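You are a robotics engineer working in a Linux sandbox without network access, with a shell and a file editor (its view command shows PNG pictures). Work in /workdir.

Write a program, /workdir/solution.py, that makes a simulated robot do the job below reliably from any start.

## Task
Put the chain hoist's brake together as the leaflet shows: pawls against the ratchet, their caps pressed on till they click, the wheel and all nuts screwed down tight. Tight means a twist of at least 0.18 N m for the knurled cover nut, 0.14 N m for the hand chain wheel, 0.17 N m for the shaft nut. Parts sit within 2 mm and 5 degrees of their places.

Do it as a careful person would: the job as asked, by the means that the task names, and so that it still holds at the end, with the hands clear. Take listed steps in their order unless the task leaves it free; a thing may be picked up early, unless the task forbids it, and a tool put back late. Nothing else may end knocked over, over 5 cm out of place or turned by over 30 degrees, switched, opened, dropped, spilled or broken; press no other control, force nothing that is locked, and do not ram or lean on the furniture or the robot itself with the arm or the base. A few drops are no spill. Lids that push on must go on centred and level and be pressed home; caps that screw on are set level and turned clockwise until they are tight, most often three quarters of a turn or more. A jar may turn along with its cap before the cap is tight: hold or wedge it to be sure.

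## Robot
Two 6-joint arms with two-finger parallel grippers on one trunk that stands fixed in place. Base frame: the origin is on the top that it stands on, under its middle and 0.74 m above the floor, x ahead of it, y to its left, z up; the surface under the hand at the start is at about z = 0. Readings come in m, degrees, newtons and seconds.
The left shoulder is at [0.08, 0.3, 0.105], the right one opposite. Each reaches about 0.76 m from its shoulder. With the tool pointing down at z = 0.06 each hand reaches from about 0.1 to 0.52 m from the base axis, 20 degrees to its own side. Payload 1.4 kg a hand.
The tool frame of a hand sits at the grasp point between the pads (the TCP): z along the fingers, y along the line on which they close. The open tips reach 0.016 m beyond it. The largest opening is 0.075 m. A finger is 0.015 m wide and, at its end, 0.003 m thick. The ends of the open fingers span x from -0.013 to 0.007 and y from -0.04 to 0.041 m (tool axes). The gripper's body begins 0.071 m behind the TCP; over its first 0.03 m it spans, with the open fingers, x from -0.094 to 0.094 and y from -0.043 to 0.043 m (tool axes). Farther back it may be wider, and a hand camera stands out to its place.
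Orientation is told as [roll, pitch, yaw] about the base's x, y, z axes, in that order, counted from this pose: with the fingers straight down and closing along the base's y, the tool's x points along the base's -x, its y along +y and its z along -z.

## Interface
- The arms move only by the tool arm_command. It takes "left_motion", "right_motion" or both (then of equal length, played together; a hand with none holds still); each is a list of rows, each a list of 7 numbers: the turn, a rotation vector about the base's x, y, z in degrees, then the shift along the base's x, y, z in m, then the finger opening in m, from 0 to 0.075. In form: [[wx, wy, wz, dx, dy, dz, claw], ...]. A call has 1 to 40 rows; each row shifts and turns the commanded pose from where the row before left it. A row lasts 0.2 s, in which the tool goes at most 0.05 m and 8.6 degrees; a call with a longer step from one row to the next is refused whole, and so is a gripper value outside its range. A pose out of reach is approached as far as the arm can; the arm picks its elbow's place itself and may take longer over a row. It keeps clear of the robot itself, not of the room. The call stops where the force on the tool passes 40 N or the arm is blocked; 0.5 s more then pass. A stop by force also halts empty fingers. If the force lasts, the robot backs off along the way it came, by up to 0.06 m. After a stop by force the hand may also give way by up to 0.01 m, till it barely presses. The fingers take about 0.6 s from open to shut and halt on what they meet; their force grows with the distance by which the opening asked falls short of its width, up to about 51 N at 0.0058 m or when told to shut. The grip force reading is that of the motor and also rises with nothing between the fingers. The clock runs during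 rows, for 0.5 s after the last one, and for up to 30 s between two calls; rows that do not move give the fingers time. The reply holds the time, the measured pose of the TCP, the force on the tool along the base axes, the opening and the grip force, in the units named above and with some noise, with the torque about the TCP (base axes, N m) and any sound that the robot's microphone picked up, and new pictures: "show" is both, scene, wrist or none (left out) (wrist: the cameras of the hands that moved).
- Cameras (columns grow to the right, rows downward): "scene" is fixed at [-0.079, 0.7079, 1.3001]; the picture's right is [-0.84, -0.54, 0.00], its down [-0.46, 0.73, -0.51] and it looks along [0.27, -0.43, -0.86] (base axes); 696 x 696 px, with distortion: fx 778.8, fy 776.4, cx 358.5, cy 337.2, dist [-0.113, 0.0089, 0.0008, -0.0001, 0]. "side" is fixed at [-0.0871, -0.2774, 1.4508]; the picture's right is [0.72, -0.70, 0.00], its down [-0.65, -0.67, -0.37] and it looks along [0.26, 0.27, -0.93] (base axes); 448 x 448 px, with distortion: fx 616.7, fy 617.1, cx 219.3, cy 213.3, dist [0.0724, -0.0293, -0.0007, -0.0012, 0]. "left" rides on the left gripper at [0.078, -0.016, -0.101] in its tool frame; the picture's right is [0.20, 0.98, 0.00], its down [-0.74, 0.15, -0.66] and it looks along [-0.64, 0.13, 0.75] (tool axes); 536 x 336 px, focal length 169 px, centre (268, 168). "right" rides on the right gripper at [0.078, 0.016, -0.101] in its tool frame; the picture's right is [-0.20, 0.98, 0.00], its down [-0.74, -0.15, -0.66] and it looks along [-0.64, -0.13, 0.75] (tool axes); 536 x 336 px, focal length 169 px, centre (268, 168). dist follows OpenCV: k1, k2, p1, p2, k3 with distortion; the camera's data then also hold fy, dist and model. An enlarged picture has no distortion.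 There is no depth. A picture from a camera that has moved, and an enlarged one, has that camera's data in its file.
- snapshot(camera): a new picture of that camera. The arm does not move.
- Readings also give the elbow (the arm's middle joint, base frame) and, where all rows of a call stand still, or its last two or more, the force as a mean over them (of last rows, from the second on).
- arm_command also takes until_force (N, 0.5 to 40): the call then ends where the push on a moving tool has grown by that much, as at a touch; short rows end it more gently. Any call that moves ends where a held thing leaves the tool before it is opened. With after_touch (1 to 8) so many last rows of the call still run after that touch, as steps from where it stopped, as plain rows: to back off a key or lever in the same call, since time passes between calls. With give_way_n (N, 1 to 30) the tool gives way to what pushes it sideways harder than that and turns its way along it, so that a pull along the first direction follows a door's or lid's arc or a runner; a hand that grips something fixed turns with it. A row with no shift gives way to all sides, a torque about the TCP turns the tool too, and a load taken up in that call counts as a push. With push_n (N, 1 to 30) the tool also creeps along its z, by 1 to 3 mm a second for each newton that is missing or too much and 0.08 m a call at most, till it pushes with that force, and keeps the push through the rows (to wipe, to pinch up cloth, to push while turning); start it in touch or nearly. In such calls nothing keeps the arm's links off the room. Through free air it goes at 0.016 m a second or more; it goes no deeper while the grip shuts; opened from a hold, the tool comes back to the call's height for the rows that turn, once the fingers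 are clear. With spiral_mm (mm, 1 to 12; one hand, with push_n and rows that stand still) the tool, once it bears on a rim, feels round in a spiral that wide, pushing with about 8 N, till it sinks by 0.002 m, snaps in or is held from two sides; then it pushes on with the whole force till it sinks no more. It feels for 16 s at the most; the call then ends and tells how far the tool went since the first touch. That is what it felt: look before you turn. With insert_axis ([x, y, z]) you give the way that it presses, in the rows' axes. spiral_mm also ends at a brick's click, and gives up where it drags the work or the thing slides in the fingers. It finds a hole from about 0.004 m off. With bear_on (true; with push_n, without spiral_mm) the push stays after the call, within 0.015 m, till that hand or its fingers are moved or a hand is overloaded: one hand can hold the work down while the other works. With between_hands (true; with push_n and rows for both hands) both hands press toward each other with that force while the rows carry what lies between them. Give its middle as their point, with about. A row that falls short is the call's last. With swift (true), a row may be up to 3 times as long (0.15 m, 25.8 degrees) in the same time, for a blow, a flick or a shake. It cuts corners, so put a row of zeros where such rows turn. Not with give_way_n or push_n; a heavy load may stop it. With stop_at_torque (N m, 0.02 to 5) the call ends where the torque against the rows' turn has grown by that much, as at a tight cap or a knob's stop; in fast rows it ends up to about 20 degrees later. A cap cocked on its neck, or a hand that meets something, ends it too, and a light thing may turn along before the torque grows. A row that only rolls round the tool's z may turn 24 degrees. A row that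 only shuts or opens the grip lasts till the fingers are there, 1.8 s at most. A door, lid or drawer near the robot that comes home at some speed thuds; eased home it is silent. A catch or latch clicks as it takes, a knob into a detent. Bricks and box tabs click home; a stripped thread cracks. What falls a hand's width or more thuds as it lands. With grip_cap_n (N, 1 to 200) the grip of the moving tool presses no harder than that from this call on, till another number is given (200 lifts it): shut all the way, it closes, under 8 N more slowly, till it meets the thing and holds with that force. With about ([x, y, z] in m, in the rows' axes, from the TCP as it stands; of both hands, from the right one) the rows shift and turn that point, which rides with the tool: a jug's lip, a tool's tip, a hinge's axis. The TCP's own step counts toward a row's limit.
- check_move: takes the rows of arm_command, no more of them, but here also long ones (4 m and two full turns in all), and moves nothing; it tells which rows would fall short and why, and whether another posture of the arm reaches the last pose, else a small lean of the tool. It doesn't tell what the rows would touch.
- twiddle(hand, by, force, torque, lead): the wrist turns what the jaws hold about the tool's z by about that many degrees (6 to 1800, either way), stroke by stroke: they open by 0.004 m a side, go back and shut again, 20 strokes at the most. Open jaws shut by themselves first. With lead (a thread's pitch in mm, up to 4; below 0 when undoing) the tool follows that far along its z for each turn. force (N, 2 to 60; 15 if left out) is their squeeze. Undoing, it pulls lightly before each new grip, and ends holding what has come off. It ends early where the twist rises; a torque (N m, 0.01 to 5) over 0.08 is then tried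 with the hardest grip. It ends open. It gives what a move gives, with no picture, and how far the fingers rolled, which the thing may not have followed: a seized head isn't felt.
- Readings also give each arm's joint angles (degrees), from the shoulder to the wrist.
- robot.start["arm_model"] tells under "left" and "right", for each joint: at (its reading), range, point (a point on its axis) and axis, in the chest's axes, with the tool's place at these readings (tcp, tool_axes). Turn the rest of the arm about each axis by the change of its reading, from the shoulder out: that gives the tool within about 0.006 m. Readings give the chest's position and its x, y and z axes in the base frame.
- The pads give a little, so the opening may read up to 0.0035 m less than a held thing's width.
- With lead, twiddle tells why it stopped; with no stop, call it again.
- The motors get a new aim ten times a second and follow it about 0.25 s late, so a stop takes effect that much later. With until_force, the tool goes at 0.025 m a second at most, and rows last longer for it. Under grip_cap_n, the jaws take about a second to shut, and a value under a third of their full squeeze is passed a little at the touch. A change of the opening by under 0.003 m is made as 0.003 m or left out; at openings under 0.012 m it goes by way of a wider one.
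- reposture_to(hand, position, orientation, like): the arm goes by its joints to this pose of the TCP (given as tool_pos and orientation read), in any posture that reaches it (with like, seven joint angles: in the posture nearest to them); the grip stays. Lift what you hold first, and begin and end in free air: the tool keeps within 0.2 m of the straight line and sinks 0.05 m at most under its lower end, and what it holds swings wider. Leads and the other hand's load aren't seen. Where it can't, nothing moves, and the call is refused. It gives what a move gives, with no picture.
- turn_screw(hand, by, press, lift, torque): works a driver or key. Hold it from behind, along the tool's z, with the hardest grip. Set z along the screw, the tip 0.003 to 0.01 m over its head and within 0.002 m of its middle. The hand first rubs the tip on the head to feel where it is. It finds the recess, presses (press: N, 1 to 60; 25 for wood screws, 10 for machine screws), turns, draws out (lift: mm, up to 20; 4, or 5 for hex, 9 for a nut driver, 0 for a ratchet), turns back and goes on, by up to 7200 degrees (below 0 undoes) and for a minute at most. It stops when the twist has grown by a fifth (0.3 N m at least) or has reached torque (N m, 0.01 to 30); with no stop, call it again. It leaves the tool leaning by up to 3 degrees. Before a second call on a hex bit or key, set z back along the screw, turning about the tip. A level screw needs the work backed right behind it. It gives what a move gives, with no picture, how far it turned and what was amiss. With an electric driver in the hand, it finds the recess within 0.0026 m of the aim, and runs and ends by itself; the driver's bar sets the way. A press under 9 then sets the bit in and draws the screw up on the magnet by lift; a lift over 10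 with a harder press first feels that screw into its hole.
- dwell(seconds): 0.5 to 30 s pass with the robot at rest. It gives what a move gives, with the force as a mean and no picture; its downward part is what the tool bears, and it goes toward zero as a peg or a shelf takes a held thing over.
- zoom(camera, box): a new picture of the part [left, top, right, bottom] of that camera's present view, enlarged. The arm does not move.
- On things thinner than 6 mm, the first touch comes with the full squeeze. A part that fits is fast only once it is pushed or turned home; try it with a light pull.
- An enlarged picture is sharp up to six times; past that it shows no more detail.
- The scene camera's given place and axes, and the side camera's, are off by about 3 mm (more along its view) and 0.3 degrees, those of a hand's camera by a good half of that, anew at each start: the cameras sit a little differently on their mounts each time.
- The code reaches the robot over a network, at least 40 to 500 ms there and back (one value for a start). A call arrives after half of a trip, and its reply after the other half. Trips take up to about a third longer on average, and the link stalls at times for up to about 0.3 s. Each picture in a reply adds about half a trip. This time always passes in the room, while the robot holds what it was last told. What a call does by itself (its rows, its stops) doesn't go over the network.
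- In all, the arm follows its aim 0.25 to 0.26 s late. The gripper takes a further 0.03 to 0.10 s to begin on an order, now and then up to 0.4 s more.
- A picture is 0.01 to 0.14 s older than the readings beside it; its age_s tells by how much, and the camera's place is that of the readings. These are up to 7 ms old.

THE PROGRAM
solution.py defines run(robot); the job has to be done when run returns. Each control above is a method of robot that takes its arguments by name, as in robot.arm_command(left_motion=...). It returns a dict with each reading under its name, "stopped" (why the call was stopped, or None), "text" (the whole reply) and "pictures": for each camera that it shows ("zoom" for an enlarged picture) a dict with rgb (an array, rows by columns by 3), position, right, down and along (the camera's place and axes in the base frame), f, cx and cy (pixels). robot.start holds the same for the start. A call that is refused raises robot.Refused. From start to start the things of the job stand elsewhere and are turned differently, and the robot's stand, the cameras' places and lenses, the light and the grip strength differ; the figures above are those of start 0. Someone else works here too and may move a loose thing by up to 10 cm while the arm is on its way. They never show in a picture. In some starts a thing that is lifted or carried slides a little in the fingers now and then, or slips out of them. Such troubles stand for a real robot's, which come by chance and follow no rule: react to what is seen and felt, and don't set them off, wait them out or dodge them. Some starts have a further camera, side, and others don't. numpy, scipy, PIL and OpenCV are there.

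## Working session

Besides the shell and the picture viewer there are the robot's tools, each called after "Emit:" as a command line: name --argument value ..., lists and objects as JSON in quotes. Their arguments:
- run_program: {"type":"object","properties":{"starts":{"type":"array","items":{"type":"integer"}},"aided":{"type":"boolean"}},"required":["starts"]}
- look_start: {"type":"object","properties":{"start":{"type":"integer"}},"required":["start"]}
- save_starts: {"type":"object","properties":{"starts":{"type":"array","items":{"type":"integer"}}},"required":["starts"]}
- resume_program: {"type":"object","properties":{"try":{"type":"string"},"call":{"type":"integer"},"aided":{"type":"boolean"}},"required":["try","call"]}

Start 0 reads:
time_s: 0.0
left_tool_pos: [0.3988, 0.2973, 0.1358]
left_orientation: [-0.3, -0.2, 0.3]
left_contact_force: [-1.2, 0.0, -0.3]
left_torque: [-0.02, -0.03, 0.02]
left_width: 0.075
left_finger_force: 0.0
left_joint angles: [0.2, 25.0, 0.0, 71.4, 83.4, 89.7, 0.5]
left_elbow: [0.192, 0.2991, 0.3441]
right_tool_pos: [0.3987, -0.2975, 0.1309]
right_orientation: [0.3, -0.3, -0.3]
right_contact_force: [0.3, 0.5, 0.2]
right_torque: [0.01, 0.03, 0.0]
right_width: 0.075
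right_finger_force: 0.1
right_joint angles: [0.2, 24.8, 0.0, 72.9, 82.0, 89.7, 0.5]
right_elbow: [0.1911, -0.3001, 0.345]
chest position: [-0.0001, -0.0001, 0.1051]
chest axes: [[1.0, 0.0, 0.0], [0.0, 1.0, 0.0], [0.0, 0.0, 1.0]]
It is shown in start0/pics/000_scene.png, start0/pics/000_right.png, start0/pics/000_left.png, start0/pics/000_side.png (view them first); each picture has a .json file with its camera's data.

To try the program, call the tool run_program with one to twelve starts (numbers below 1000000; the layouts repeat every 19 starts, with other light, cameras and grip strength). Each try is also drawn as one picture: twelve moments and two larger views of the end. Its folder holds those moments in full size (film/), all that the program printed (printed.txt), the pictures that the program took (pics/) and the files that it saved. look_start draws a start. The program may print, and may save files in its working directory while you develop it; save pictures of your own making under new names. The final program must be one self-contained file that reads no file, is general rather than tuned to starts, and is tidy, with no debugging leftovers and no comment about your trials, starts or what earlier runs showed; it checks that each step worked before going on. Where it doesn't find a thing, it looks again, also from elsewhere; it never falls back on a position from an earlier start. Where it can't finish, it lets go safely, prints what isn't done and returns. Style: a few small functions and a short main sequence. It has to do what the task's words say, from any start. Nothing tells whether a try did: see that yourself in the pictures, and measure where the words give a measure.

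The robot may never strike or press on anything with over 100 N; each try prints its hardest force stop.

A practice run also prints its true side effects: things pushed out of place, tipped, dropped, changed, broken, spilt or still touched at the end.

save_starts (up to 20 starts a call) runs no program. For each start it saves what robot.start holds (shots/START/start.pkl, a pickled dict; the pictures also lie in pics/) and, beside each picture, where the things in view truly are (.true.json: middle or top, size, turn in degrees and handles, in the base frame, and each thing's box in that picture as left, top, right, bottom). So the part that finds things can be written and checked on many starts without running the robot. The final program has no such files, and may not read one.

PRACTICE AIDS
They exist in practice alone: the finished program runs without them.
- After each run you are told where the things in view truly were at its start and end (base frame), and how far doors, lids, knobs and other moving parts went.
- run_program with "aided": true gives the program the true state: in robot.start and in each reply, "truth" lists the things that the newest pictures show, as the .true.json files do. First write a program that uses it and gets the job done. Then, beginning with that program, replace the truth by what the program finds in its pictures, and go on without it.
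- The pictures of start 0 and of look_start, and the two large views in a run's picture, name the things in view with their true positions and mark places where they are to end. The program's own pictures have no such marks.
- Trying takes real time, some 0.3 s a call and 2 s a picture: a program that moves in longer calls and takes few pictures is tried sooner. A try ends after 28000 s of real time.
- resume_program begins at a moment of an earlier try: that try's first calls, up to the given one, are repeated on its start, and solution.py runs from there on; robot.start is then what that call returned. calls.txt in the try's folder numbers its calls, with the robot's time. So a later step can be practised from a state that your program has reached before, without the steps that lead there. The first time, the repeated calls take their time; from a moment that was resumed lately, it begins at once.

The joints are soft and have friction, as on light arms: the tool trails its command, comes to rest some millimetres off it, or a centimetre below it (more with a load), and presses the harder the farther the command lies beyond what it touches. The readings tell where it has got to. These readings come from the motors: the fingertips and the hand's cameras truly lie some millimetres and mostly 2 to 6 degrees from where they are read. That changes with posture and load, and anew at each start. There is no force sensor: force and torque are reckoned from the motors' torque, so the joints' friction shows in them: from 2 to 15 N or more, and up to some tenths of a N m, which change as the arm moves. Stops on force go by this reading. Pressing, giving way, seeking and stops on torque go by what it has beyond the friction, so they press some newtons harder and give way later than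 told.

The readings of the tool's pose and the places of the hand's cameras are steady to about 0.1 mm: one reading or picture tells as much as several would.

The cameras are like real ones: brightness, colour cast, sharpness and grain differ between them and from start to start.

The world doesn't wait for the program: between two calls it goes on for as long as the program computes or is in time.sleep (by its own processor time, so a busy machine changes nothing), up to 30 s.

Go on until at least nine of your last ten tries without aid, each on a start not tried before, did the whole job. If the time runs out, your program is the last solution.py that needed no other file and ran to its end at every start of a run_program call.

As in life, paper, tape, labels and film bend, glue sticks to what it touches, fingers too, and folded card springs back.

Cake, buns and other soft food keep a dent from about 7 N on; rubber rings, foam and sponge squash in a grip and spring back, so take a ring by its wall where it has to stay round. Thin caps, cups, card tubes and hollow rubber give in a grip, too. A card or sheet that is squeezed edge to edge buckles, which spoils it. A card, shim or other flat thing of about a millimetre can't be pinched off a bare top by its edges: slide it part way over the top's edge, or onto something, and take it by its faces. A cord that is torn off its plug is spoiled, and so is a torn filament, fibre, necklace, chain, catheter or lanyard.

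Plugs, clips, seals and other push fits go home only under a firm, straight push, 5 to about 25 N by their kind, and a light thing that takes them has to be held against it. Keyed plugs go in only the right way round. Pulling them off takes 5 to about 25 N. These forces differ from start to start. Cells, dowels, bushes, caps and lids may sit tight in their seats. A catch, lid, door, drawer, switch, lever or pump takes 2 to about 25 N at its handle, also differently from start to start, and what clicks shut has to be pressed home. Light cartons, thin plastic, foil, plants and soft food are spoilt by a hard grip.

```bash
cd /workdir; ls -laR . | head -50; cat start0/pics/*.json; nproc; free -g; python3 -c "import numpy, scipy, cv2, PIL; print(numpy.__version__, scipy.__version__, cv2.__version__, PIL.__version__)"; python3 --version
```

```text
.:
total 16
drwxr-xr-x  4 agent agent 4096 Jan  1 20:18 .
drwxr-xr-x 22 root  root  4096 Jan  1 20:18 ..
drwxr-xr-x  2 agent agent 4096 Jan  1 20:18 pics
drwxr-xr-x  3 agent agent 4096 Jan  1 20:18 start0

./pics:
total 8
drwxr-xr-x 2 agent agent 4096 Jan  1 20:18 .
drwxr-xr-x 4 agent agent 4096 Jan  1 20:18 ..

./start0:
total 12
drwxr-xr-x 3 agent agent 4096 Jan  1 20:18 .
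drwxr-xr-x 4 agent agent 4096 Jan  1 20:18 ..
drwxr-xr-x 2 agent agent 4096 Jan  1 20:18 pics

./start0/pics:
total 1608
drwxr-xr-x 2 agent agent   4096 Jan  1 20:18 .
drwxr-xr-x 3 agent agent   4096 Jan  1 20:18 ..
-rw-r--r-- 1 agent agent    198 Jan  1  1970 000_left.json
-rw-r--r-- 1 agent agent 272214 Jan  1  1970 000_left.png
-rw-r--r-- 1 agent agent    198 Jan  1  1970 000_right.json
-rw-r--r-- 1 agent agent 240897 Jan  1  1970 000_right.png
-rw-r--r-- 1 agent agent    276 Jan  1  1970 000_scene.json
-rw-r--r-- 1 agent agent 734123 Jan  1  1970 000_scene.png
-rw-r--r-- 1 agent agent    279 Jan  1  1970 000_side.json
-rw-r--r-- 1 agent agent 366551 Jan  1  1970 000_side.png
{"position": [0.3194, 0.2813, 0.2374], "right": [-0.2059, 0.9785, -0.006], "down": [0.7353, 0.1586, 0.6589], "along": [0.6457, 0.1312, -0.7523], "f": 169.3, "cx": 268.0, "cy": 168.0, "age_s": 0.106}{"position": [0.3197, -0.2805, 0.2328], "right": [0.2088, 0.9779, 0.0076], "down": [0.7337, -0.1618, 0.66], "along": [0.6467, -0.1323, -0.7512], "f": 169.3, "cx": 268.0, "cy": 168.0, "age_s": 0.119}{"position": [-0.079, 0.7079, 1.3001], "right": [-0.8444, -0.5357, 0.0], "down": [-0.4618, 0.728, -0.5067], "along": [0.2714, -0.4278, -0.8621], "f": 778.8, "cx": 358.5, "cy": 337.2, "fy": 776.4, "dist": [-0.113, 0.0089, 0.0008, -0.0001, 0], "model": "radial", "age_s": 0.102}{"position": [-0.0871, -0.2774, 1.4508], "right": [0.7175, -0.6965, 0.0], "down": [-0.6464, -0.6658, -0.3726], "along": [0.2596, 0.2674, -0.928], "f": 616.7, "cx": 219.3, "cy": 213.3, "fy": 617.1, "dist": [0.0724, -0.0293, -0.0007, -0.0012, 0], "model": "radial", "age_s": 0.105}2
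               total        used        free      shared  buff/cache   available
Mem:               3           0           3           0           0           3
Swap:              0           0           0
2.3.5 1.16.1 4.12.0 12.3.0
Python 3.13.15
```

View /workdir/start0/pics/000_scene.png

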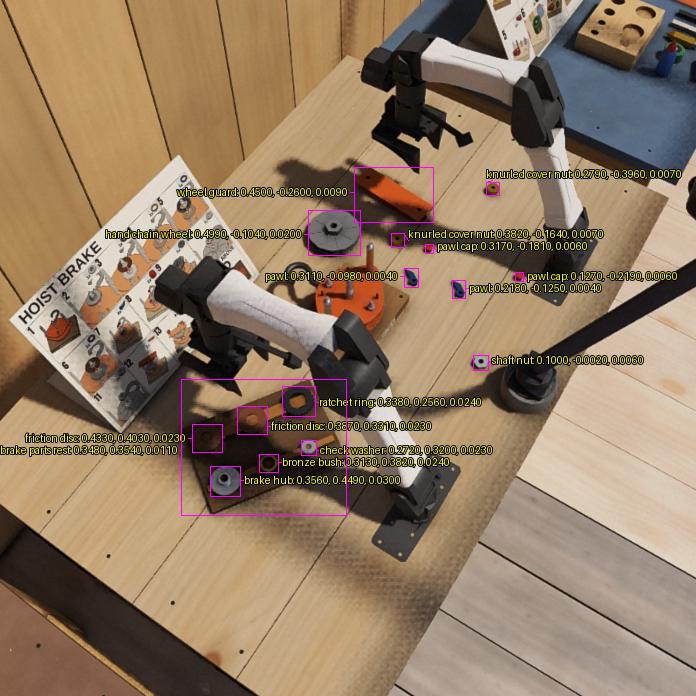

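View /workdir/start0/pics/000_right.png

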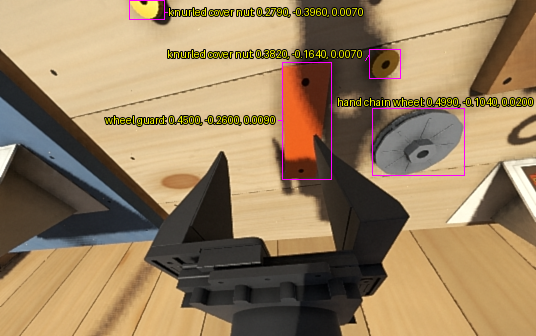

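View /workdir/start0/pics/000_left.png

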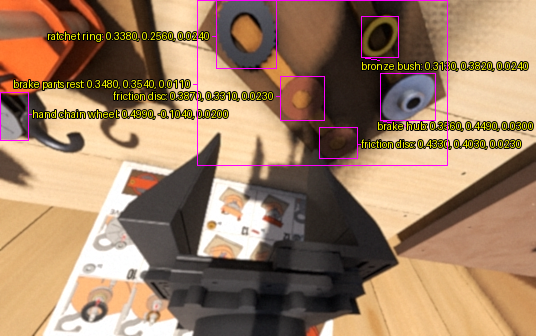

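View /workdir/start0/pics/000_side.png

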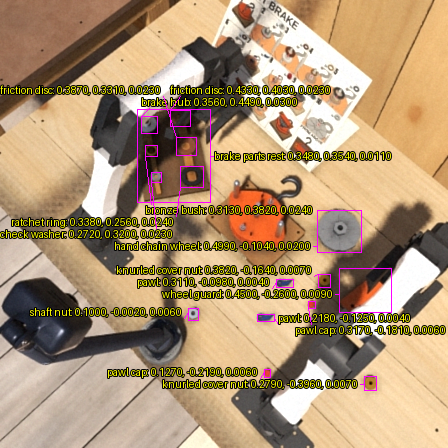

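Emit:
save_starts --starts '[0,1,2,3,4,5,6,7,8,9,10,11,12,13,14,15,16,17,18]'

```text
shots/0: start.pkl, pics/000_scene.true.json, pics/000_right.true.json, pics/000_left.true.json, pics/000_side.true.json
shots/1: start.pkl, pics/000_scene.true.json, pics/000_right.true.json, pics/000_left.true.json, pics/000_side.true.json
shots/2: start.pkl, pics/000_scene.true.json, pics/000_right.true.json, pics/000_left.true.json, pics/000_side.true.json
shots/3: start.pkl, pics/000_scene.true.json, pics/000_right.true.json, pics/000_left.true.json, pics/000_side.true.json
shots/4: start.pkl, pics/000_scene.true.json, pics/000_right.true.json, pics/000_left.true.json, pics/000_side.true.json
shots/5: start.pkl, pics/000_scene.true.json, pics/000_right.true.json, pics/000_left.true.json, pics/000_side.true.json
shots/6: start.pkl, pics/000_scene.true.json, pics/000_right.true.json, pics/000_left.true.json, pics/000_side.true.json
shots/7: start.pkl, pics/000_scene.true.json, pics/000_right.true.json, pics/000_left.true.json, pics/000_side.true.json
shots/8: start.pkl, pics/000_scene.true.json, pics/000_right.true.json, pics/000_left.true.json, pics/000_side.true.json
shots/9: start.pkl, pics/000_scene.true.json, pics/000_right.true.json, pics/000_left.true.json, pics/000_side.true.json
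shots/10: start.pkl, pics/000_scene.true.json, pics/000_right.true.json, pics/000_left.true.json, pics/000_side.true.json
shots/11: start.pkl, pics/000_scene.true.json, pics/000_right.true.json, pics/000_left.true.json, pics/000_side.true.json
shots/12: start.pkl, pics/000_scene.true.json, pics/000_right.true.json, pics/000_left.true.json, pics/000_side.true.json
shots/13: start.pkl, pics/000_scene.true.json, pics/000_right.true.json, pics/000_left.true.json, pics/000_side.true.json
shots/14: start.pkl, pics/000_scene.true.json, pics/000_right.true.json, pics/000_left.true.json, pics/000_side.true.json
shots/15: start.pkl, pics/000_scene.true.json, pics/000_right.true.json, pics/000_left.true.json, pics/000_side.true.json
shots/16: start.pkl, pics/000_scene.true.json, pics/000_right.true.json, pics/000_left.true.json, pics/000_side.true.json
shots/17: start.pkl, pics/000_scene.true.json, pics/000_right.true.json, pics/000_left.true.json, pics/000_side.true.json
shots/18: start.pkl, pics/000_scene.true.json, pics/000_right.true.json, pics/000_left.true.json, pics/000_side.true.json
```

```bash
cd /workdir; ls -R shots | head -40; cat shots/0/pics/*scene.true.json; python3 -c "
import pickle
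d=pickle.load(open('shots/0/start.pkl','rb'))
for k,v in d.items():
    if k=='pictures':
        for c,p in v.items(): print(c,{a:(b if a!='rgb' else b.shape) for a,b in p.items()})
    else: print(k,v)
"
```

```text
shots:
0
1
10
11
12
13
14
15
16
17
18
2
3
4
5
6
7
8
9

shots/0:
pics
start.pkl

shots/0/pics:
000_left.json
000_left.png
000_left.true.json
000_right.json
000_right.png
000_right.true.json
000_scene.json
000_scene.png
000_scene.true.json
000_side.json
000_side.png
000_side.true.json

shots/1:
{"time_s": 0.0, "things": [{"name": "brake hub", "centre": [0.356, 0.449, 0.03], "size": [0.052, 0.052, 0.018], "yaw": -123.0, "tilt": 0, "foot_top_z": [0.021, 0.039], "box": [210, 466, 240, 496]}, {"name": "friction disc", "centre": [0.433, 0.403, 0.023], "size": [0.052, 0.052, 0.003], "yaw": -123.0, "tilt": 0, "foot_top_z": [0.021, 0.024], "box": [192, 424, 222, 452]}, {"name": "friction disc", "centre": [0.387, 0.331, 0.023], "size": [0.052, 0.052, 0.003], "yaw": -123.0, "tilt": 0, "foot_top_z": [0.021, 0.024], "box": [237, 406, 267, 434]}, {"name": "bronze bush", "centre": [0.313, 0.382, 0.024], "size": [0.031, 0.031, 0.006], "yaw": -123.0, "tilt": 0, "foot_top_z": [0.021, 0.027], "box": [259, 454, 278, 472]}, {"name": "ratchet ring", "centre": [0.338, 0.256, 0.024], "size": [0.058, 0.058, 0.006], "yaw": -123.0, "tilt": 0, "foot_top_z": [0.021, 0.027], "box": [282, 386, 315, 416]}, {"name": "check washer", "centre": [0.272, 0.32, 0.023], "size": [0.026, 0.026, 0.004], "yaw": -123.0, "tilt": 0, "foot_top_z": [0.021, 0.025], "box": [301, 440, 316, 455]}, {"name": "pawl", "centre": [0.218, -0.125, 0.004], "size": [0.032, 0.034, 0.008], "yaw": -79.0, "tilt": 0, "foot_top_z": [0.0, 0.008], "box": [452, 280, 465, 298]}, {"name": "pawl", "centre": [0.311, -0.098, 0.004],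 "size": [0.032, 0.034, 0.008], "yaw": -75.0, "tilt": 0, "foot_top_z": [0.0, 0.008], "box": [404, 268, 418, 287]}, {"name": "wheel guard", "centre": [0.45, -0.26, 0.009], "size": [0.176, 0.054, 0.017], "yaw": 173.0, "tilt": 0, "foot_top_z": [0.0, 0.017], "box": [354, 167, 433, 222]}, {"name": "pawl cap", "centre": [0.317, -0.181, 0.006], "size": [0.015, 0.015, 0.012], "yaw": -78.0, "tilt": 0, "foot_top_z": [0.0, 0.012], "box": [425, 244, 433, 253]}, {"name": "knurled cover nut", "centre": [0.382, -0.164, 0.007], "size": [0.027, 0.027, 0.013], "yaw": -86.0, "tilt": 0, "foot_top_z": [0.0, 0.013], "box": [391, 233, 404, 247]}, {"name": "pawl cap", "centre": [0.127, -0.219, 0.006], "size": [0.015, 0.015, 0.012], "yaw": 119.0, "tilt": 0, "foot_top_z": [0.0, 0.012], "box": [515, 272, 523, 281]}, {"name": "knurled cover nut", "centre": [0.279, -0.396, 0.007], "size": [0.027, 0.027, 0.013], "yaw": 31.0, "tilt": 0, "foot_top_z": [0.0, 0.013], "box": [486, 182, 499, 195]}, {"name": "hand chain wheel", "centre": [0.499, -0.104, 0.02], "size": [0.106, 0.106, 0.039], "yaw": -2.0, "tilt": 0, "foot_top_z": [0.0, 0.039], "box": [308, 210, 360, 255]}, {"name": "shaft nut", "centre": [0.1, -0.002, 0.006], "size": [0.024, 0.028, 0.011], "yaw": -113.0, "tilt": 0, "foot_top_z": [0.0, 0.011], "box": [473, 355, 488, 370]}, {"name": "brake parts rest", "centre": [0.348, 0.354, 0.011], "size": [0.25, 0.17, 0.021], "yaw": -123.0, "tilt": 0, "foot_top_z": [0.0, 0.021], "box": [181, 379, 346, 515]}]}stopped None
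text time_s: 0.0
left_tool_pos: [0.3988, 0.2973, 0.1358]
left_orientation: [-0.3, -0.2, 0.3]
left_contact_force: [-1.2, 0.0, -0.3]
left_torque: [-0.02, -0.03, 0.02]
left_width: 0.075
left_finger_force: 0.0
left_joint angles: [0.2, 25.0, 0.0, 71.4, 83.4, 89.7, 0.5]
left_elbow: [0.192, 0.2991, 0.3441]
right_tool_pos: [0.3987, -0.2975, 0.1309]
right_orientation: [0.3, -0.3, -0.3]
right_contact_force: [0.3, 0.5, 0.2]
right_torque: [0.01, 0.03, 0.0]
right_width: 0.075
right_finger_force: 0.1
right_joint angles: [0.2, 24.8, 0.0, 72.9, 82.0, 89.7, 0.5]
right_elbow: [0.1911, -0.3001, 0.345]
chest position: [-0.0001, -0.0001, 0.1051]
chest axes: [[1.0, 0.0, 0.0], [0.0, 1.0, 0.0], [0.0, 0.0, 1.0]]
time_s 0.0
left_tool_pos [0.3988, 0.2973, 0.1358]
left_orientation [-0.3, -0.2, 0.3]
left_contact_force [-1.2, 0.0, -0.3]
left_torque [-0.02, -0.03, 0.02]
left_width 0.075
left_finger_force 0.0
left_joint angles [0.2, 25.0, 0.0, 71.4, 83.4, 89.7, 0.5]
left_elbow [0.192, 0.2991, 0.3441]
right_tool_pos [0.3987, -0.2975, 0.1309]
right_orientation [0.3, -0.3, -0.3]
right_contact_force [0.3, 0.5, 0.2]
right_torque [0.01, 0.03, 0.0]
right_width 0.075
right_finger_force 0.1
right_joint angles [0.2, 24.8, 0.0, 72.9, 82.0, 89.7, 0.5]
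right_elbow [0.1911, -0.3001, 0.345]
chest position [-0.0001, -0.0001, 0.1051]
chest axes [[1.0, 0.0, 0.0], [0.0, 1.0, 0.0], [0.0, 0.0, 1.0]]
scene {'position': array([-0.079 ,  0.7079,  1.3001]), 'right': array([-0.8444, -0.5357,  0.    ]), 'down': array([-0.4618,  0.728 , -0.5067]), 'along': array([ 0.2714, -0.4278, -0.8621]), 'f': 778.8, 'cx': 358.5, 'cy': 337.2, 'fy': 776.4, 'dist': array([-1.13e-01,  8.90e-03,  8.00e-04, -1.00e-04,  0.00e+00]), 'model': 'radial', 'age_s': 0.102, 'rgb': (696, 696, 3)}
right {'position': array([ 0.3197, -0.2805,  0.2328]), 'right': array([0.2088, 0.9779, 0.0076]), 'down': array([ 0.7337, -0.1618,  0.66  ]), 'along': array([ 0.6467, -0.1323, -0.7512]), 'f': 169.3, 'cx': 268.0, 'cy': 168.0, 'age_s': 0.119, 'rgb': (336, 536, 3)}
left {'position': array([0.3194, 0.2813, 0.2374]), 'right': array([-0.2059,  0.9785, -0.006 ]), 'down': array([0.7353, 0.1586, 0.6589]), 'along': array([ 0.6457,  0.1312, -0.7523]), 'f': 169.3, 'cx': 268.0, 'cy': 168.0, 'age_s': 0.106, 'rgb': (336, 536, 3)}
side {'position': array([-0.0871, -0.2774,  1.4508]), 'right': array([ 0.7175, -0.6965,  0.    ]), 'down': array([-0.6464, -0.6658, -0.3726]), 'along': array([ 0.2596,  0.2674, -0.928 ]), 'f': 616.7, 'cx': 219.3, 'cy': 213.3, 'fy': 617.1, 'dist': array([ 0.0724, -0.0293, -0.0007, -0.0012,  0.    ]), 'model': 'radial', 'age_s': 0.105, 'rgb': (448, 448, 3)}
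arm_model {'left': {'at': [0.23, 25.04, 0.0, 71.4, 83.38, 89.66, 0.5], 'range': [[-148.0, 173.0], [-88.0, 118.0], [0.0, 0.0], [2.0, 175.0], [-88.0, 88.0], [2.0, 178.0], [-118.0, 118.0]], 'point': [[0.06, 0.3, -0.0409], [0.08, 0.2999, 0.0], [0.08, 0.2999, 0.0], [0.1917, 0.2994, 0.2392], [0.4419, 0.2984, 0.2714], [0.4816, 0.2983, 0.1975], [0.4423, 0.2982, 0.1621]], 'axis': [[0.0, 0.0, -1.0], [0.004, 1.0, 0.0], [0.0, 0.0, 0.0], [0.004, 1.0, 0.0], [0.004, 1.0, 0.0], [1.0, -0.004, 0.0032], [-0.0032, 0.0059, 1.0]], 'slides': [False, False, False, False, False, False, False], 'tcp': [0.3987, 0.2973, 0.0309], 'tool_axes': [[-1.0, -0.0046, -0.0032], [-0.0046, 1.0, -0.0059], [0.0032, -0.0059, -1.0]]}, 'right': {'at': [0.2, 24.81, 0.0, 72.86, 82.04, 89.66, 0.47], 'range': [[-148.0, 173.0], [-88.0, 118.0], [0.0, 0.0], [2.0, 175.0], [-88.0, 88.0], [2.0, 178.0], [-118.0, 118.0]], 'point': [[0.06, -0.3, -0.0409], [0.08, -0.2999, 0.0], [0.08, -0.2999, 0.0], [0.1908, -0.2995, 0.2397], [0.4416, -0.2987, 0.2665], [0.4815, -0.2986, 0.1927], [0.4421, -0.2985, 0.1572]], 'axis': [[0.0, 0.0, 1.0], [-0.0034, 1.0, 0.0], [0.0, 0.0, 0.0], [-0.0034, 1.0, 0.0], [-0.0034, 1.0, 0.0], [-1.0, -0.0034, -0.0051], [0.0051, 0.0059, -1.0]], 'slides': [False, False, False, False, False, False, False], 'tcp': [0.3988, -0.2975, 0.0259], 'tool_axes': [[-1.0, 0.0048, -0.005], [0.0048, 1.0, 0.0059], [0.0051, 0.0059, -1.0]]}}
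```

```bash
cd /workdir; cat > mont.py <<'E'
import sys,pickle,numpy as np,cv2
ims=[]
for s in range(19):
    d=pickle.load(open(f'shots/{s}/start.pkl','rb'))
    im=d['scene']['rgb'] if 'scene' in d else d['pictures']['scene']['rgb']
    im=cv2.resize(im,(464,464),interpolation=cv2.INTER_AREA).copy()
    cv2.putText(im,str(s),(5,25),0,0.9,(255,255,0),2)
    ims.append(im)
    print(s,[k for k in d if k in('scene','side','left','right','pictures')], d['scene']['position'], d['scene']['along'], d['scene']['f'], d['scene']['rgb'].shape, d['left_tool_pos'],d['right_tool_pos'], d['chest position'], d['left']['f'])
ims.append(ims[0]*0)
for k in range(2):
    rows=[np.hstack(ims[k*12+r*4:k*12+r*4+4]) for r in range(3 if k==0 else 2)]
    cv2.imwrite(f'/tmp/m{k}.png',np.vstack(rows)[...,::-1])
E
python3 mont.py
```

```text
Traceback (most recent call last):
  File "/workdir/mont.py", line 9, in <module>
    print(s,[k for k in d if k in('scene','side','left','right','pictures')], d['scene']['position'], d['scene']['along'], d['scene']['f'], d['scene']['rgb'].shape, d['left_tool_pos'],d['right_tool_pos'], d['chest position'], d['left']['f'])
                                                                              ~^^^^^^^^^
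KeyError: 'scene'
```

View /tmp/m0.png

```text
The path /tmp/m0.png does not exist. Please provide a valid path.
```

```bash
cd /workdir; cat > mont.py <<'E'
import sys,pickle,numpy as np,cv2
ims=[]
for s in range(19):
    d=pickle.load(open(f'shots/{s}/start.pkl','rb'))
    P=d['pictures']
    im=P['scene']['rgb']
    im=cv2.resize(im,(464,464),interpolation=cv2.INTER_AREA).copy()
    cv2.putText(im,str(s),(5,25),0,0.9,(255,255,0),2)
    ims.append(im)
    print(s,list(P), P['scene']['position'], P['scene']['along'], P['scene']['f'], P['scene']['rgb'].shape, d['left_tool_pos'],d['right_tool_pos'], P['left']['f'],P['left']['rgb'].shape)
ims.append(ims[0]*0)
for k in range(2):
    rows=[np.hstack(ims[k*12+r*4:k*12+r*4+4]) for r in range(3 if k==0 else 2)]
    cv2.imwrite(f'/tmp/m{k}.png',np.vstack(rows)[...,::-1])
E
python3 mont.py
```

```text
0 ['scene', 'right', 'left', 'side'] [-0.079   0.7079  1.3001] [ 0.2714 -0.4278 -0.8621] 778.8 (696, 696, 3) [0.3988, 0.2973, 0.1358] [0.3987, -0.2975, 0.1309] 169.3 (336, 536, 3)
1 ['scene', 'right', 'left', 'side'] [0.2456 0.978  0.7099] [-0.0252 -0.7775 -0.6283] 625.0 (696, 696, 3) [0.3971, 0.2975, 0.1324] [0.3992, -0.2976, 0.1307] 169.3 (336, 536, 3)
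2 ['scene', 'right', 'left', 'side'] [0.7519 0.4459 0.98  ] [-0.4661 -0.2395 -0.8517] 623.3 (696, 696, 3) [0.3991, 0.297, 0.132] [0.3979, -0.2975, 0.131] 169.3 (336, 536, 3)
3 ['scene', 'right', 'left', 'side'] [-0.0108 -1.023   1.0601] [ 0.0878  0.7099 -0.6988] 850.0 (696, 696, 3) [0.3984, 0.2974, 0.1338] [0.3971, -0.2976, 0.1319] 169.3 (336, 536, 3)
4 ['scene', 'right', 'left', 'side'] [-0.1283  0.4267  0.9181] [ 0.3734 -0.5193 -0.7687] 652.7 (696, 696, 3) [0.3992, 0.2971, 0.1194] [0.1581, -0.5388, 0.1315] 169.3 (336, 536, 3)
5 ['scene', 'right', 'left', 'side'] [-0.2066  0.8176  1.1501] [ 0.4088 -0.5224 -0.7483] 850.0 (696, 696, 3) [0.3992, 0.2969, 0.1204] [0.3972, -0.2974, 0.1315] 169.3 (336, 536, 3)
6 ['scene', 'right', 'left', 'side'] [0.4127 0.6106 0.9591] [-0.1737 -0.4802 -0.8598] 628.2 (696, 696, 3) [0.3987, 0.2973, 0.1254] [0.3986, -0.2975, 0.131] 169.3 (336, 536, 3)
7 ['scene', 'right', 'left', 'side'] [-0.0884 -0.6361  1.0096] [ 0.2948  0.4598 -0.8377] 592.5 (696, 696, 3) [0.3999, 0.2971, 0.1136] [0.3974, -0.2972, 0.1313] 169.3 (336, 536, 3)
8 ['scene', 'right', 'left', 'side'] [-0.3534 -0.9147  1.1377] [ 0.4388  0.54   -0.7182] 759.7 (696, 696, 3) [0.3989, 0.2973, 0.1257] [0.3986, -0.2977, 0.1311] 169.3 (336, 536, 3)
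9 ['scene', 'right', 'left', 'side'] [0.7998 0.3732 1.0206] [-0.4956 -0.1901 -0.8475] 592.8 (696, 696, 3) [0.1793, 0.5303, 0.119] [0.399, -0.2972, 0.131] 169.3 (336, 536, 3)
10 ['scene', 'right', 'left', 'side'] [0.7588 0.8171 1.2816] [-0.3459 -0.4063 -0.8457] 850.0 (696, 696, 3) [0.3991, 0.297, 0.12] [0.3989, -0.2975, 0.1313] 169.3 (336, 536, 3)
11 ['scene', 'right', 'left', 'side'] [-0.1239  0.8566  1.2295] [ 0.2817 -0.5356 -0.7961] 768.6 (696, 696, 3) [0.3981, 0.297, 0.1318] [0.3993, -0.2976, 0.1307] 169.3 (336, 536, 3)
12 ['scene', 'right', 'left', 'side'] [-0.4579  0.9899  0.8799] [ 0.5347 -0.6606 -0.5269] 674.7 (696, 696, 3) [0.3981, 0.297, 0.1354] [0.3991, -0.2972, 0.131] 169.3 (336, 536, 3)
13 ['scene', 'right', 'left', 'side'] [0.4331 0.8095 1.3192] [-0.1593 -0.4471 -0.8802] 850.0 (696, 696, 3) [0.3997, 0.2972, 0.112] [0.3987, -0.2977, 0.131] 169.3 (336, 536, 3)
14 ['scene', 'right', 'left', 'side'] [ 0.7204 -1.1774  0.8696] [-0.3766  0.7102 -0.5947] 766.2 (696, 696, 3) [0.3992, 0.2973, 0.1168] [0.1585, -0.5397, 0.132] 169.3 (336, 536, 3)
15 ['scene', 'right', 'left', 'side'] [-0.1789  0.9745  1.117 ] [ 0.3472 -0.6244 -0.6997] 747.5 (696, 696, 3) [0.4003, 0.2975, 0.1104] [0.399, -0.2977, 0.131] 169.3 (336, 536, 3)
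16 ['scene', 'right', 'left', 'side'] [-0.567   1.1535  1.1518] [ 0.5063 -0.6332 -0.5855] 850.0 (696, 696, 3) [0.398, 0.2976, 0.133] [0.3969, -0.2979, 0.1316] 169.3 (336, 536, 3)
17 ['scene', 'right', 'left', 'side'] [-0.3706 -0.5412  0.8196] [ 0.5835  0.5267 -0.6181] 594.8 (696, 696, 3) [0.3988, 0.2976, 0.1339] [0.3994, -0.2973, 0.1306] 169.3 (336, 536, 3)
18 ['scene', 'right', 'left', 'side'] [0.7772 0.8627 0.8547] [-0.4295 -0.5321 -0.7296] 613.6 (696, 696, 3) [0.1592, 0.5403, 0.1311] [0.3991, -0.2981, 0.1308] 169.3 (336, 536, 3)
```

View /tmp/m0.png

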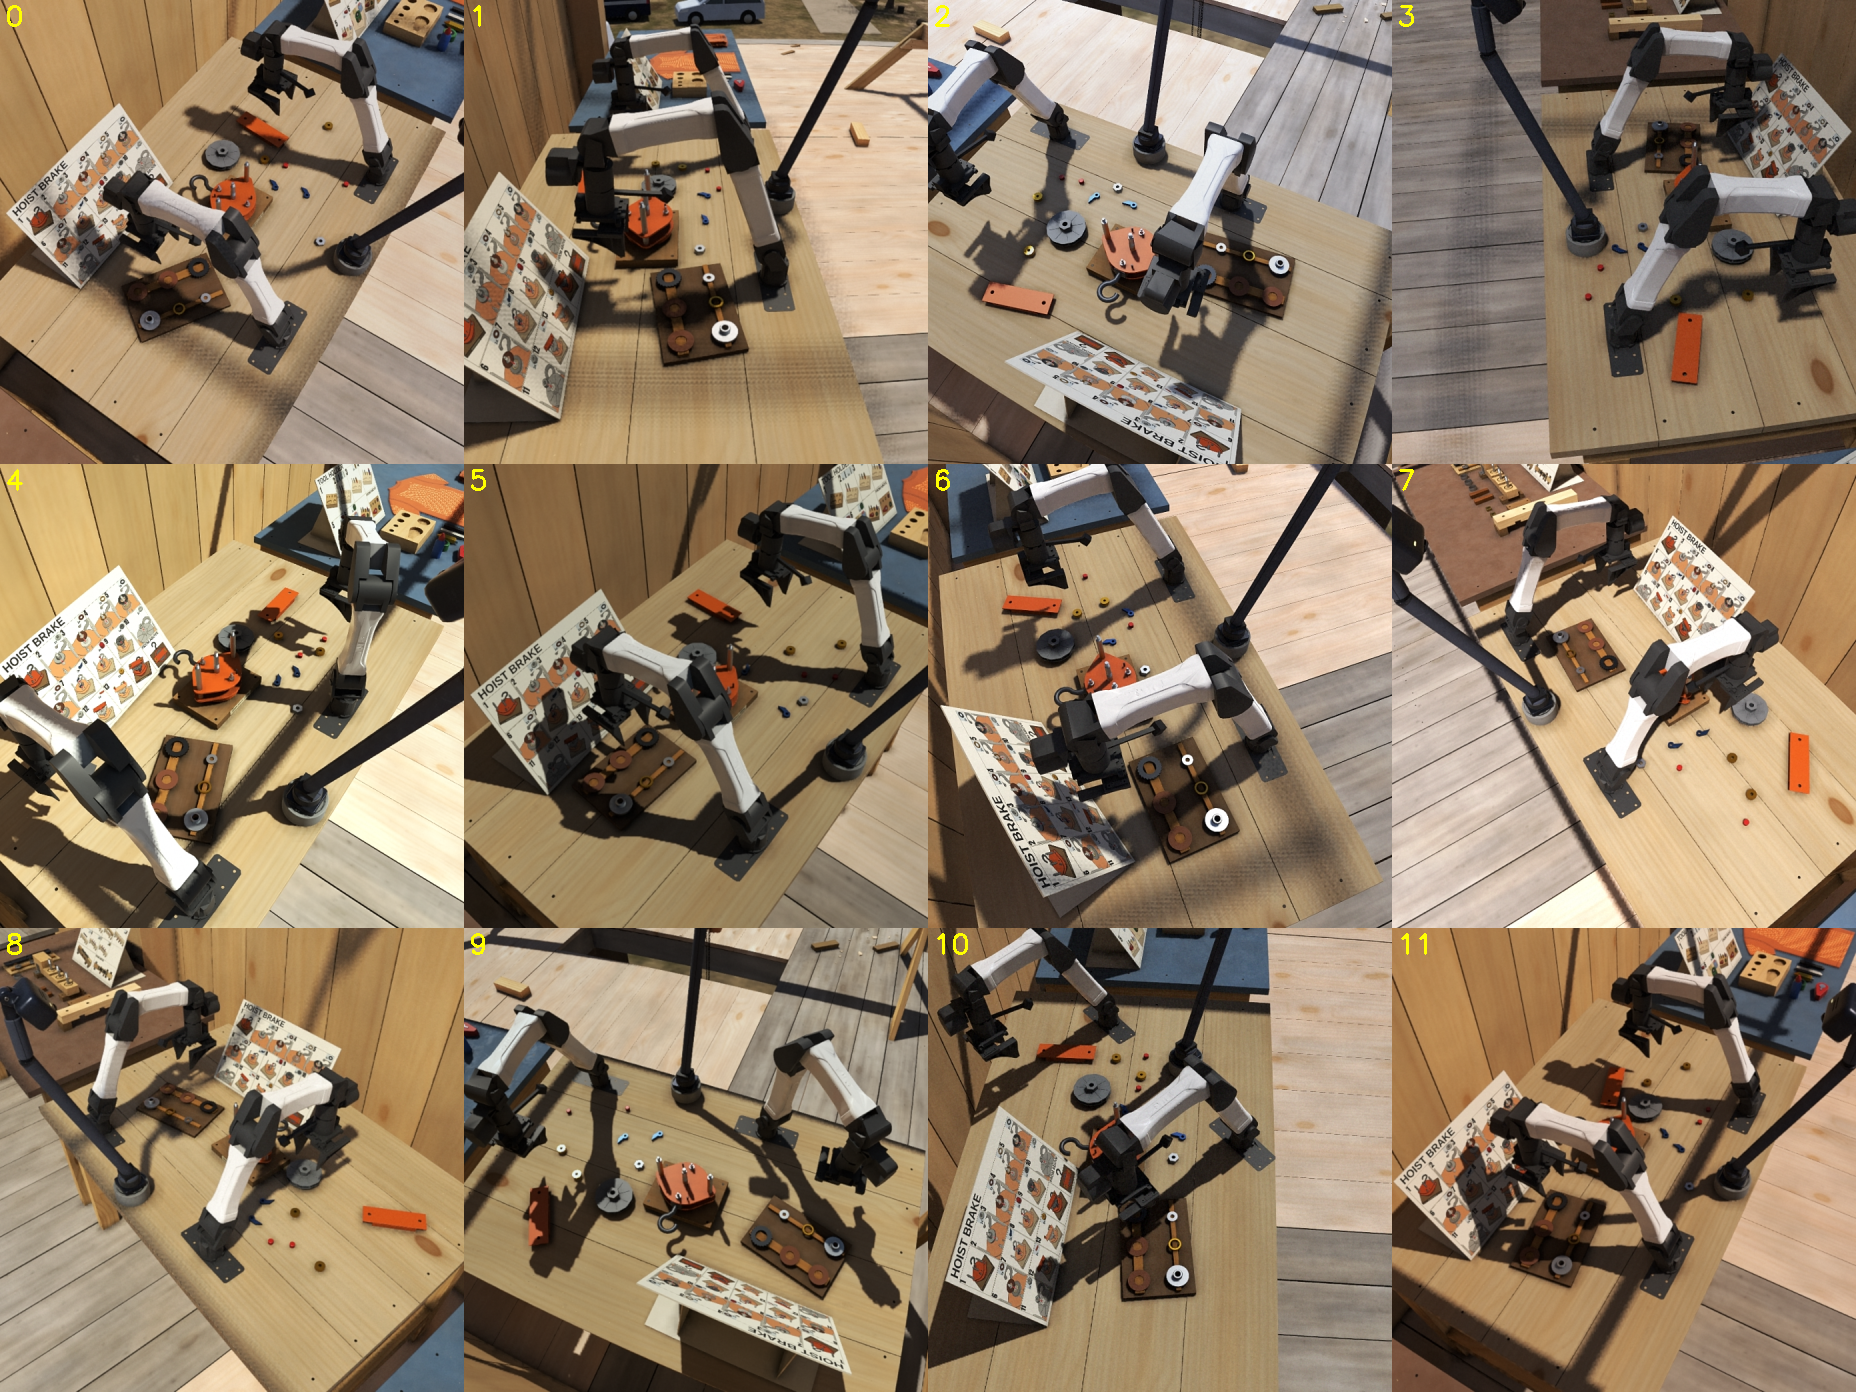

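```bash
cd /workdir; cat > tr.py <<'E'
import json,glob
for s in range(19):
    T={}
    L=[]
    for f in glob.glob(f'shots/{s}/pics/*.true.json'):
        for t in json.load(open(f))['things']:
            k=(t['name'],tuple(t['centre']))
            T[k]=t
    print(s, ' | '.join(f"{t['name'][:9]} {t['centre'][0]:.3f},{t['centre'][1]:.3f},{t['yaw']:.0f}" for k,t in sorted(T.items()) if t['name'] not in ('brake hub','friction disc','bronze bush','ratchet ring','check washer')))
E
python3 tr.py
cat > solution.py <<'E'
import numpy as np, pickle
def run(robot):
    r=robot.arm_command(left_motion=[[0,0,0,0,0,0.03,0.075]]*3+[[0,0,5,-0.025,0.025,0,0.075]]*10, right_motion=[[0,0,0,0,0,0.03,0.075]]*3+[[0,0,-5,-0.025,-0.025,0,0.075]]*10,show='both')
    print(r['text'])
    print(r.keys(), r['pictures'].keys())
    for cam,box in [('scene',[0,150,280,430]),('scene',[0,270,140,410]),('scene',[60,200,200,340]),('scene',[130,150,270,290]),('scene',[70,300,210,440]),('scene',[140,230,280,370]),('scene',[285,230,425,370]),('side',[210,0,400,190]),('side',[210,170,310,270]),('scene',[180,360,350,530])]:
        z=robot.zoom(camera=cam,box=box)
        print(z['text']); print({k:(v.shape if k=='rgb' else v) for k,v in z['pictures']['zoom'].items()})
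E
```

```text
0 brake par 0.348,0.354,-123 | hand chai 0.499,-0.104,-2 | knurled c 0.279,-0.396,31 | knurled c 0.382,-0.164,-86 | pawl 0.218,-0.125,-79 | pawl 0.311,-0.098,-75 | pawl cap 0.127,-0.219,119 | pawl cap 0.317,-0.181,-78 | shaft nut 0.100,-0.002,-113 | wheel gua 0.450,-0.260,173
1 brake par 0.246,0.391,-81 | hand chai 0.347,-0.082,-99 | knurled c 0.276,-0.206,167 | knurled c 0.366,-0.233,-144 | pawl 0.210,-0.046,-68 | pawl 0.215,0.072,-118 | pawl cap 0.165,-0.077,2 | pawl cap 0.195,-0.188,109 | shaft nut 0.230,0.197,-146 | wheel gua 0.570,-0.104,-80
2 brake par 0.260,0.410,-83 | hand chai 0.356,-0.064,-5 | knurled c 0.303,-0.204,-97 | knurled c 0.459,-0.119,0 | pawl 0.204,0.047,-124 | pawl 0.230,-0.057,-60 | pawl cap 0.196,-0.123,153 | pawl cap 0.210,-0.185,-3 | shaft nut 0.168,-0.015,-19 | wheel gua 0.582,-0.061,106
3 brake par 0.297,0.374,-101 | hand chai 0.368,-0.072,166 | knurled c 0.194,-0.219,-106 | knurled c 0.367,-0.226,18 | pawl 0.082,-0.034,-80 | pawl 0.147,-0.037,-86 | pawl cap -0.007,-0.181,-177 | pawl cap 0.029,-0.094,60 | shaft nut 0.152,0.034,126 | wheel gua 0.196,-0.353,74
4 brake par 0.245,0.118,-65 | hand chai 0.437,-0.338,-91 | knurled c 0.208,-0.446,-33 | knurled c 0.344,-0.429,25 | pawl 0.227,-0.337,-84 | pawl 0.252,-0.279,-109 | pawl cap 0.224,-0.501,-177 | pawl cap 0.250,-0.399,-159 | shaft nut 0.153,-0.224,-151 | wheel gua 0.421,-0.551,92
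5 brake par 0.377,0.333,-94 | hand chai 0.492,-0.053,-126 | knurled c 0.202,-0.362,164 | knurled c 0.307,-0.248,11 | pawl 0.200,-0.046,-63 | pawl 0.367,-0.109,-116 | pawl cap 0.155,-0.237,-164 | pawl cap 0.227,-0.192,2 | shaft nut 0.179,-0.108,-47 | wheel gua 0.594,-0.266,-3
6 brake par 0.287,0.363,-87 | hand chai 0.470,-0.155,96 | knurled c 0.295,-0.273,-15 | knurled c 0.385,-0.257,-103 | pawl 0.241,-0.210,-101 | pawl 0.324,-0.120,-56 | pawl cap 0.247,-0.159,84 | pawl cap 0.325,-0.402,-160 | shaft nut 0.258,0.005,-1 | wheel gua 0.506,-0.336,-27
7 brake par 0.213,0.119,-94 | hand chai 0.515,-0.339,79 | knurled c 0.347,-0.536,175 | knurled c 0.373,-0.427,75 | pawl 0.266,-0.306,-73 | pawl 0.356,-0.318,-59 | pawl cap 0.235,-0.369,-98 | pawl cap 0.288,-0.584,-31 | shaft nut 0.154,-0.302,66 | wheel gua 0.518,-0.543,-135
8 brake par 0.317,0.218,-73 | hand chai 0.429,-0.266,155 | knurled c 0.244,-0.516,-9 | knurled c 0.314,-0.350,78 | pawl 0.212,-0.298,-122 | pawl 0.282,-0.266,-79 | pawl cap 0.198,-0.378,35 | pawl cap 0.236,-0.422,-2 | shaft nut 0.173,-0.204,132 | wheel gua 0.512,-0.542,-49
9 brake par 0.388,0.481,-106 | hand chai 0.441,-0.037,128 | knurled c 0.355,-0.271,-49 | knurled c 0.417,-0.178,163 | pawl 0.203,-0.014,-72 | pawl 0.250,-0.111,-65 | pawl cap 0.138,-0.152,130 | pawl cap 0.218,-0.331,32 | shaft nut 0.317,-0.021,30 | wheel gua 0.572,-0.210,32
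10 brake par 0.437,0.388,-126 | hand chai 0.270,-0.098,-138 | knurled c 0.125,-0.054,-151 | knurled c 0.139,-0.157,143 | pawl 0.182,0.178,-102 | pawl 0.241,0.008,-149 | pawl cap 0.065,-0.106,-124 | pawl cap 0.160,-0.023,-137 | shaft nut 0.239,0.223,158 | wheel gua 0.241,-0.272,-44
11 brake par 0.348,0.367,-81 | hand chai 0.351,-0.145,-96 | knurled c 0.314,-0.391,109 | knurled c 0.398,-0.256,-152 | pawl 0.190,-0.052,-59 | pawl 0.255,-0.084,-80 | pawl cap 0.172,-0.239,173 | pawl cap 0.175,-0.177,72 | shaft nut 0.105,0.063,126 | wheel gua 0.489,-0.182,109
12 brake par 0.312,0.341,-69 | hand chai 0.368,-0.138,20 | knurled c 0.332,-0.263,-120 | knurled c 0.346,-0.322,173 | pawl 0.212,-0.128,-84 | pawl 0.235,-0.187,-126 | pawl cap 0.097,-0.123,-73 | pawl cap 0.150,-0.286,-74 | shaft nut 0.241,-0.038,104 | wheel gua 0.588,-0.149,-121
13 brake par 0.297,0.274,-68 | hand chai 0.305,-0.178,-94 | knurled c 0.252,-0.269,-146 | knurled c 0.321,-0.311,102 | pawl 0.086,-0.156,-61 | pawl 0.180,-0.086,-80 | pawl cap 0.180,-0.141,50 | pawl cap 0.195,-0.416,-77 | shaft nut 0.123,-0.024,-83 | wheel gua 0.458,-0.176,100
14 brake par 0.339,0.144,-109 | hand chai 0.397,-0.343,-106 | knurled c 0.182,-0.386,152 | knurled c 0.425,-0.560,-48 | pawl 0.138,-0.200,-115 | pawl 0.238,-0.393,-84 | pawl cap 0.129,-0.459,89 | pawl cap 0.149,-0.540,99 | shaft nut 0.237,-0.167,16 | wheel gua 0.570,-0.414,26
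15 brake par 0.416,0.358,-90 | hand chai 0.416,-0.148,177 | knurled c 0.234,-0.261,177 | knurled c 0.276,-0.336,109 | pawl 0.196,-0.021,-85 | pawl 0.198,-0.106,-114 | pawl cap 0.194,-0.216,-161 | pawl cap 0.228,-0.166,-66 | shaft nut 0.149,0.097,-28 | wheel gua 0.392,-0.348,-108
16 brake par 0.322,0.308,-75 | hand chai 0.449,-0.111,-6 | knurled c 0.307,-0.256,152 | knurled c 0.472,-0.240,-142 | pawl 0.307,-0.156,-63 | pawl 0.357,-0.092,-88 | pawl cap 0.252,-0.197,-116 | pawl cap 0.261,-0.280,32 | shaft nut 0.175,-0.009,-78 | wheel gua 0.276,-0.428,-164
17 brake par 0.323,0.355,-68 | hand chai 0.411,-0.132,-82 | knurled c 0.182,-0.125,-106 | knurled c 0.424,-0.337,165 | pawl 0.217,-0.004,-73 | pawl 0.277,-0.110,-67 | pawl cap 0.113,-0.195,115 | pawl cap 0.236,-0.337,86 | shaft nut 0.156,0.046,-143 | wheel gua 0.500,-0.321,-87
18 brake par 0.455,0.500,-162 | hand chai 0.384,0.008,-65 | knurled c 0.116,-0.017,-155 | knurled c 0.207,-0.008,129 | pawl 0.114,0.187,-113 | pawl 0.200,0.244,-126 | pawl cap 0.002,-0.080,-55 | pawl cap 0.070,0.074,98 | shaft nut 0.277,0.368,-90 | wheel gua 0.180,-0.148,-132
```

Emit:
run_program --starts '[0]' --aided true

```text
start 0: the program ran to its end; ended at 2 s after 11 calls; force stops 0; side effects: none; picture: runs/002_start0/film.png
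truly, at the start (base frame, m): brake hub middle [0.356, 0.449, 0.03], turned -123.0 degrees; friction disc middle [0.433, 0.403, 0.023], turned -123.0 degrees; friction disc middle [0.387, 0.331, 0.023], turned -123.0 degrees; bronze bush middle [0.313, 0.382, 0.024], turned -123.0 degrees; ratchet ring middle [0.338, 0.256, 0.024], turned -123.0 degrees; check washer middle [0.272, 0.32, 0.023], turned -123.0 degrees; pawl middle [0.218, -0.125, 0.004], turned -79.0 degrees; pawl middle [0.311, -0.098, 0.004], turned -75.0 degrees; wheel guard middle [0.45, -0.26, 0.009], turned 173.0 degrees; pawl cap middle [0.317, -0.181, 0.006], turned -78.0 degrees; knurled cover nut middle [0.382, -0.164, 0.007], turned -86.0 degrees; pawl cap middle [0.127, -0.219, 0.006], turned 119.0 degrees; knurled cover nut middle [0.279, -0.396, 0.007], turned 31.0 degrees; hand chain wheel middle [0.499, -0.104, 0.02], turned -2.0 degrees; shaft nut middle [0.1, -0.002, 0.006], turned -113.0 degrees; brake parts rest middle [0.348, 0.354, 0.011], turned -123.0 degrees
truly, at the end (base frame, m): brake hub middle [0.356, 0.449, 0.03], turned -123.0 degrees; friction disc middle [0.433, 0.403, 0.023], turned -123.0 degrees; friction disc middle [0.387, 0.331, 0.023], turned -123.0 degrees; bronze bush middle [0.313, 0.382, 0.024], turned -123.0 degrees; ratchet ring middle [0.338, 0.256, 0.024], turned -123.0 degrees; check washer middle [0.272, 0.32, 0.023], turned -123.0 degrees; pawl middle [0.218, -0.125, 0.004], turned -79.0 degrees; pawl middle [0.311, -0.098, 0.004], turned -75.0 degrees; wheel guard middle [0.45, -0.26, 0.009], turned 173.0 degrees; pawl cap middle [0.317, -0.181, 0.006], turned -78.0 degrees; knurled cover nut middle [0.382, -0.164, 0.007], turned -86.0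 degrees; pawl cap middle [0.127, -0.219, 0.006], turned 119.0 degrees; knurled cover nut middle [0.279, -0.396, 0.007], turned 31.0 degrees; hand chain wheel middle [0.499, -0.104, 0.02], turned -2.0 degrees; shaft nut middle [0.1, -0.002, 0.006], turned -113.0 degrees; brake parts rest middle [0.348, 0.354, 0.011], turned -123.0 degrees
cy': 335.1, 'age_s': 0.105, 'rgb': (696, 696, 3)}
4.78 times; it has an f, cx and cy of its own
{'position': array([-0.079 ,  0.7079,  1.3001]), 'right': array([-0.8444, -0.5357,  0.    ]), 'down': array([-0.4618,  0.728 , -0.5067]), 'along': array([ 0.2714, -0.4278, -0.8621]), 'f': 3721.5, 'cx': 1456.6, 'cy': 677.3, 'age_s': 0.115, 'rgb': (696, 696, 3)}
4.84 times; it has an f, cx and cy of its own
{'position': array([-0.079 ,  0.7079,  1.3001]), 'right': array([-0.8444, -0.5357,  0.    ]), 'down': array([-0.4618,  0.728 , -0.5067]), 'along': array([ 0.2714, -0.4278, -0.8621]), 'f': 3769.0, 'cx': 1124.9, 'cy': 925.2, 'age_s': 0.125, 'rgb': (696, 696, 3)}
4.82 times; it has an f, cx and cy of its own
{'position': array([-0.079 ,  0.7079,  1.3001]), 'right': array([-0.8444, -0.5357,  0.    ]), 'down': array([-0.4618,  0.728 , -0.5067]), 'along': array([ 0.2714, -0.4278, -0.8621]), 'f': 3750.8, 'cx': 1414.2, 'cy': 187.1, 'age_s': 0.102, 'rgb': (696, 696, 3)}
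4.89 times; it has an f, cx and cy of its own
{'position': array([-0.079 ,  0.7079,  1.3001]), 'right': array([-0.8444, -0.5357,  0.    ]), 'down': array([-0.4618,  0.728 , -0.5067]), 'along': array([ 0.2714, -0.4278, -0.8621]), 'f': 3806.1, 'cx': 1080.0, 'cy': 532.9, 'age_s': 0.101, 'rgb': (696, 696, 3)}
4.94 times; it has an f, cx and cy of its own
{'position': array([-0.079 ,  0.7079,  1.3001]), 'right': array([-0.8444, -0.5357,  0.    ]), 'down': array([-0.4618,  0.728 , -0.5067]), 'along': array([ 0.2714, -0.4278, -0.8621]), 'f': 3848.6, 'cx': 365.4, 'cy': 533.0, 'age_s': 0.098, 'rgb': (696, 696, 3)}
2.37 times; it has an f, cx and cy of its own
{'position': array([-0.0871, -0.2774,  1.4508]), 'right': array([ 0.7175, -0.6965,  0.    ]), 'down': array([-0.6464, -0.6658, -0.3726]), 'along': array([ 0.2596,  0.2674, -0.928 ]), 'f': 1460.5, 'cx': 22.0, 'cy': 501.4, 'age_s': 0.124, 'rgb': (448, 448, 3)}
4.48 times; it has an f, cx and cy of its own
{'position': array([-0.0871, -0.2774,  1.4508]), 'right': array([ 0.7175, -0.6965,  0.    ]), 'down': array([-0.6464, -0.6658, -0.3726]), 'along': array([ 0.2596,  0.2674, -0.928 ]), 'f': 2763.8, 'cx': 41.7, 'cy': 194.0, 'age_s': 0.101, 'rgb': (448, 448, 3)}
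4.02 times; it has an f, cx and cy of its own
{'position': array([-0.079 ,  0.7079,  1.3001]), 'right': array([-0.8444, -0.5357,  0.    ]), 'down': array([-0.4618,  0.728 , -0.5067]), 'along': array([ 0.2714, -0.4278, -0.8621]), 'f': 3134.6, 'cx': 728.8, 'cy': -92.3, 'age_s': 0.121, 'rgb': (696, 696, 3)}
```

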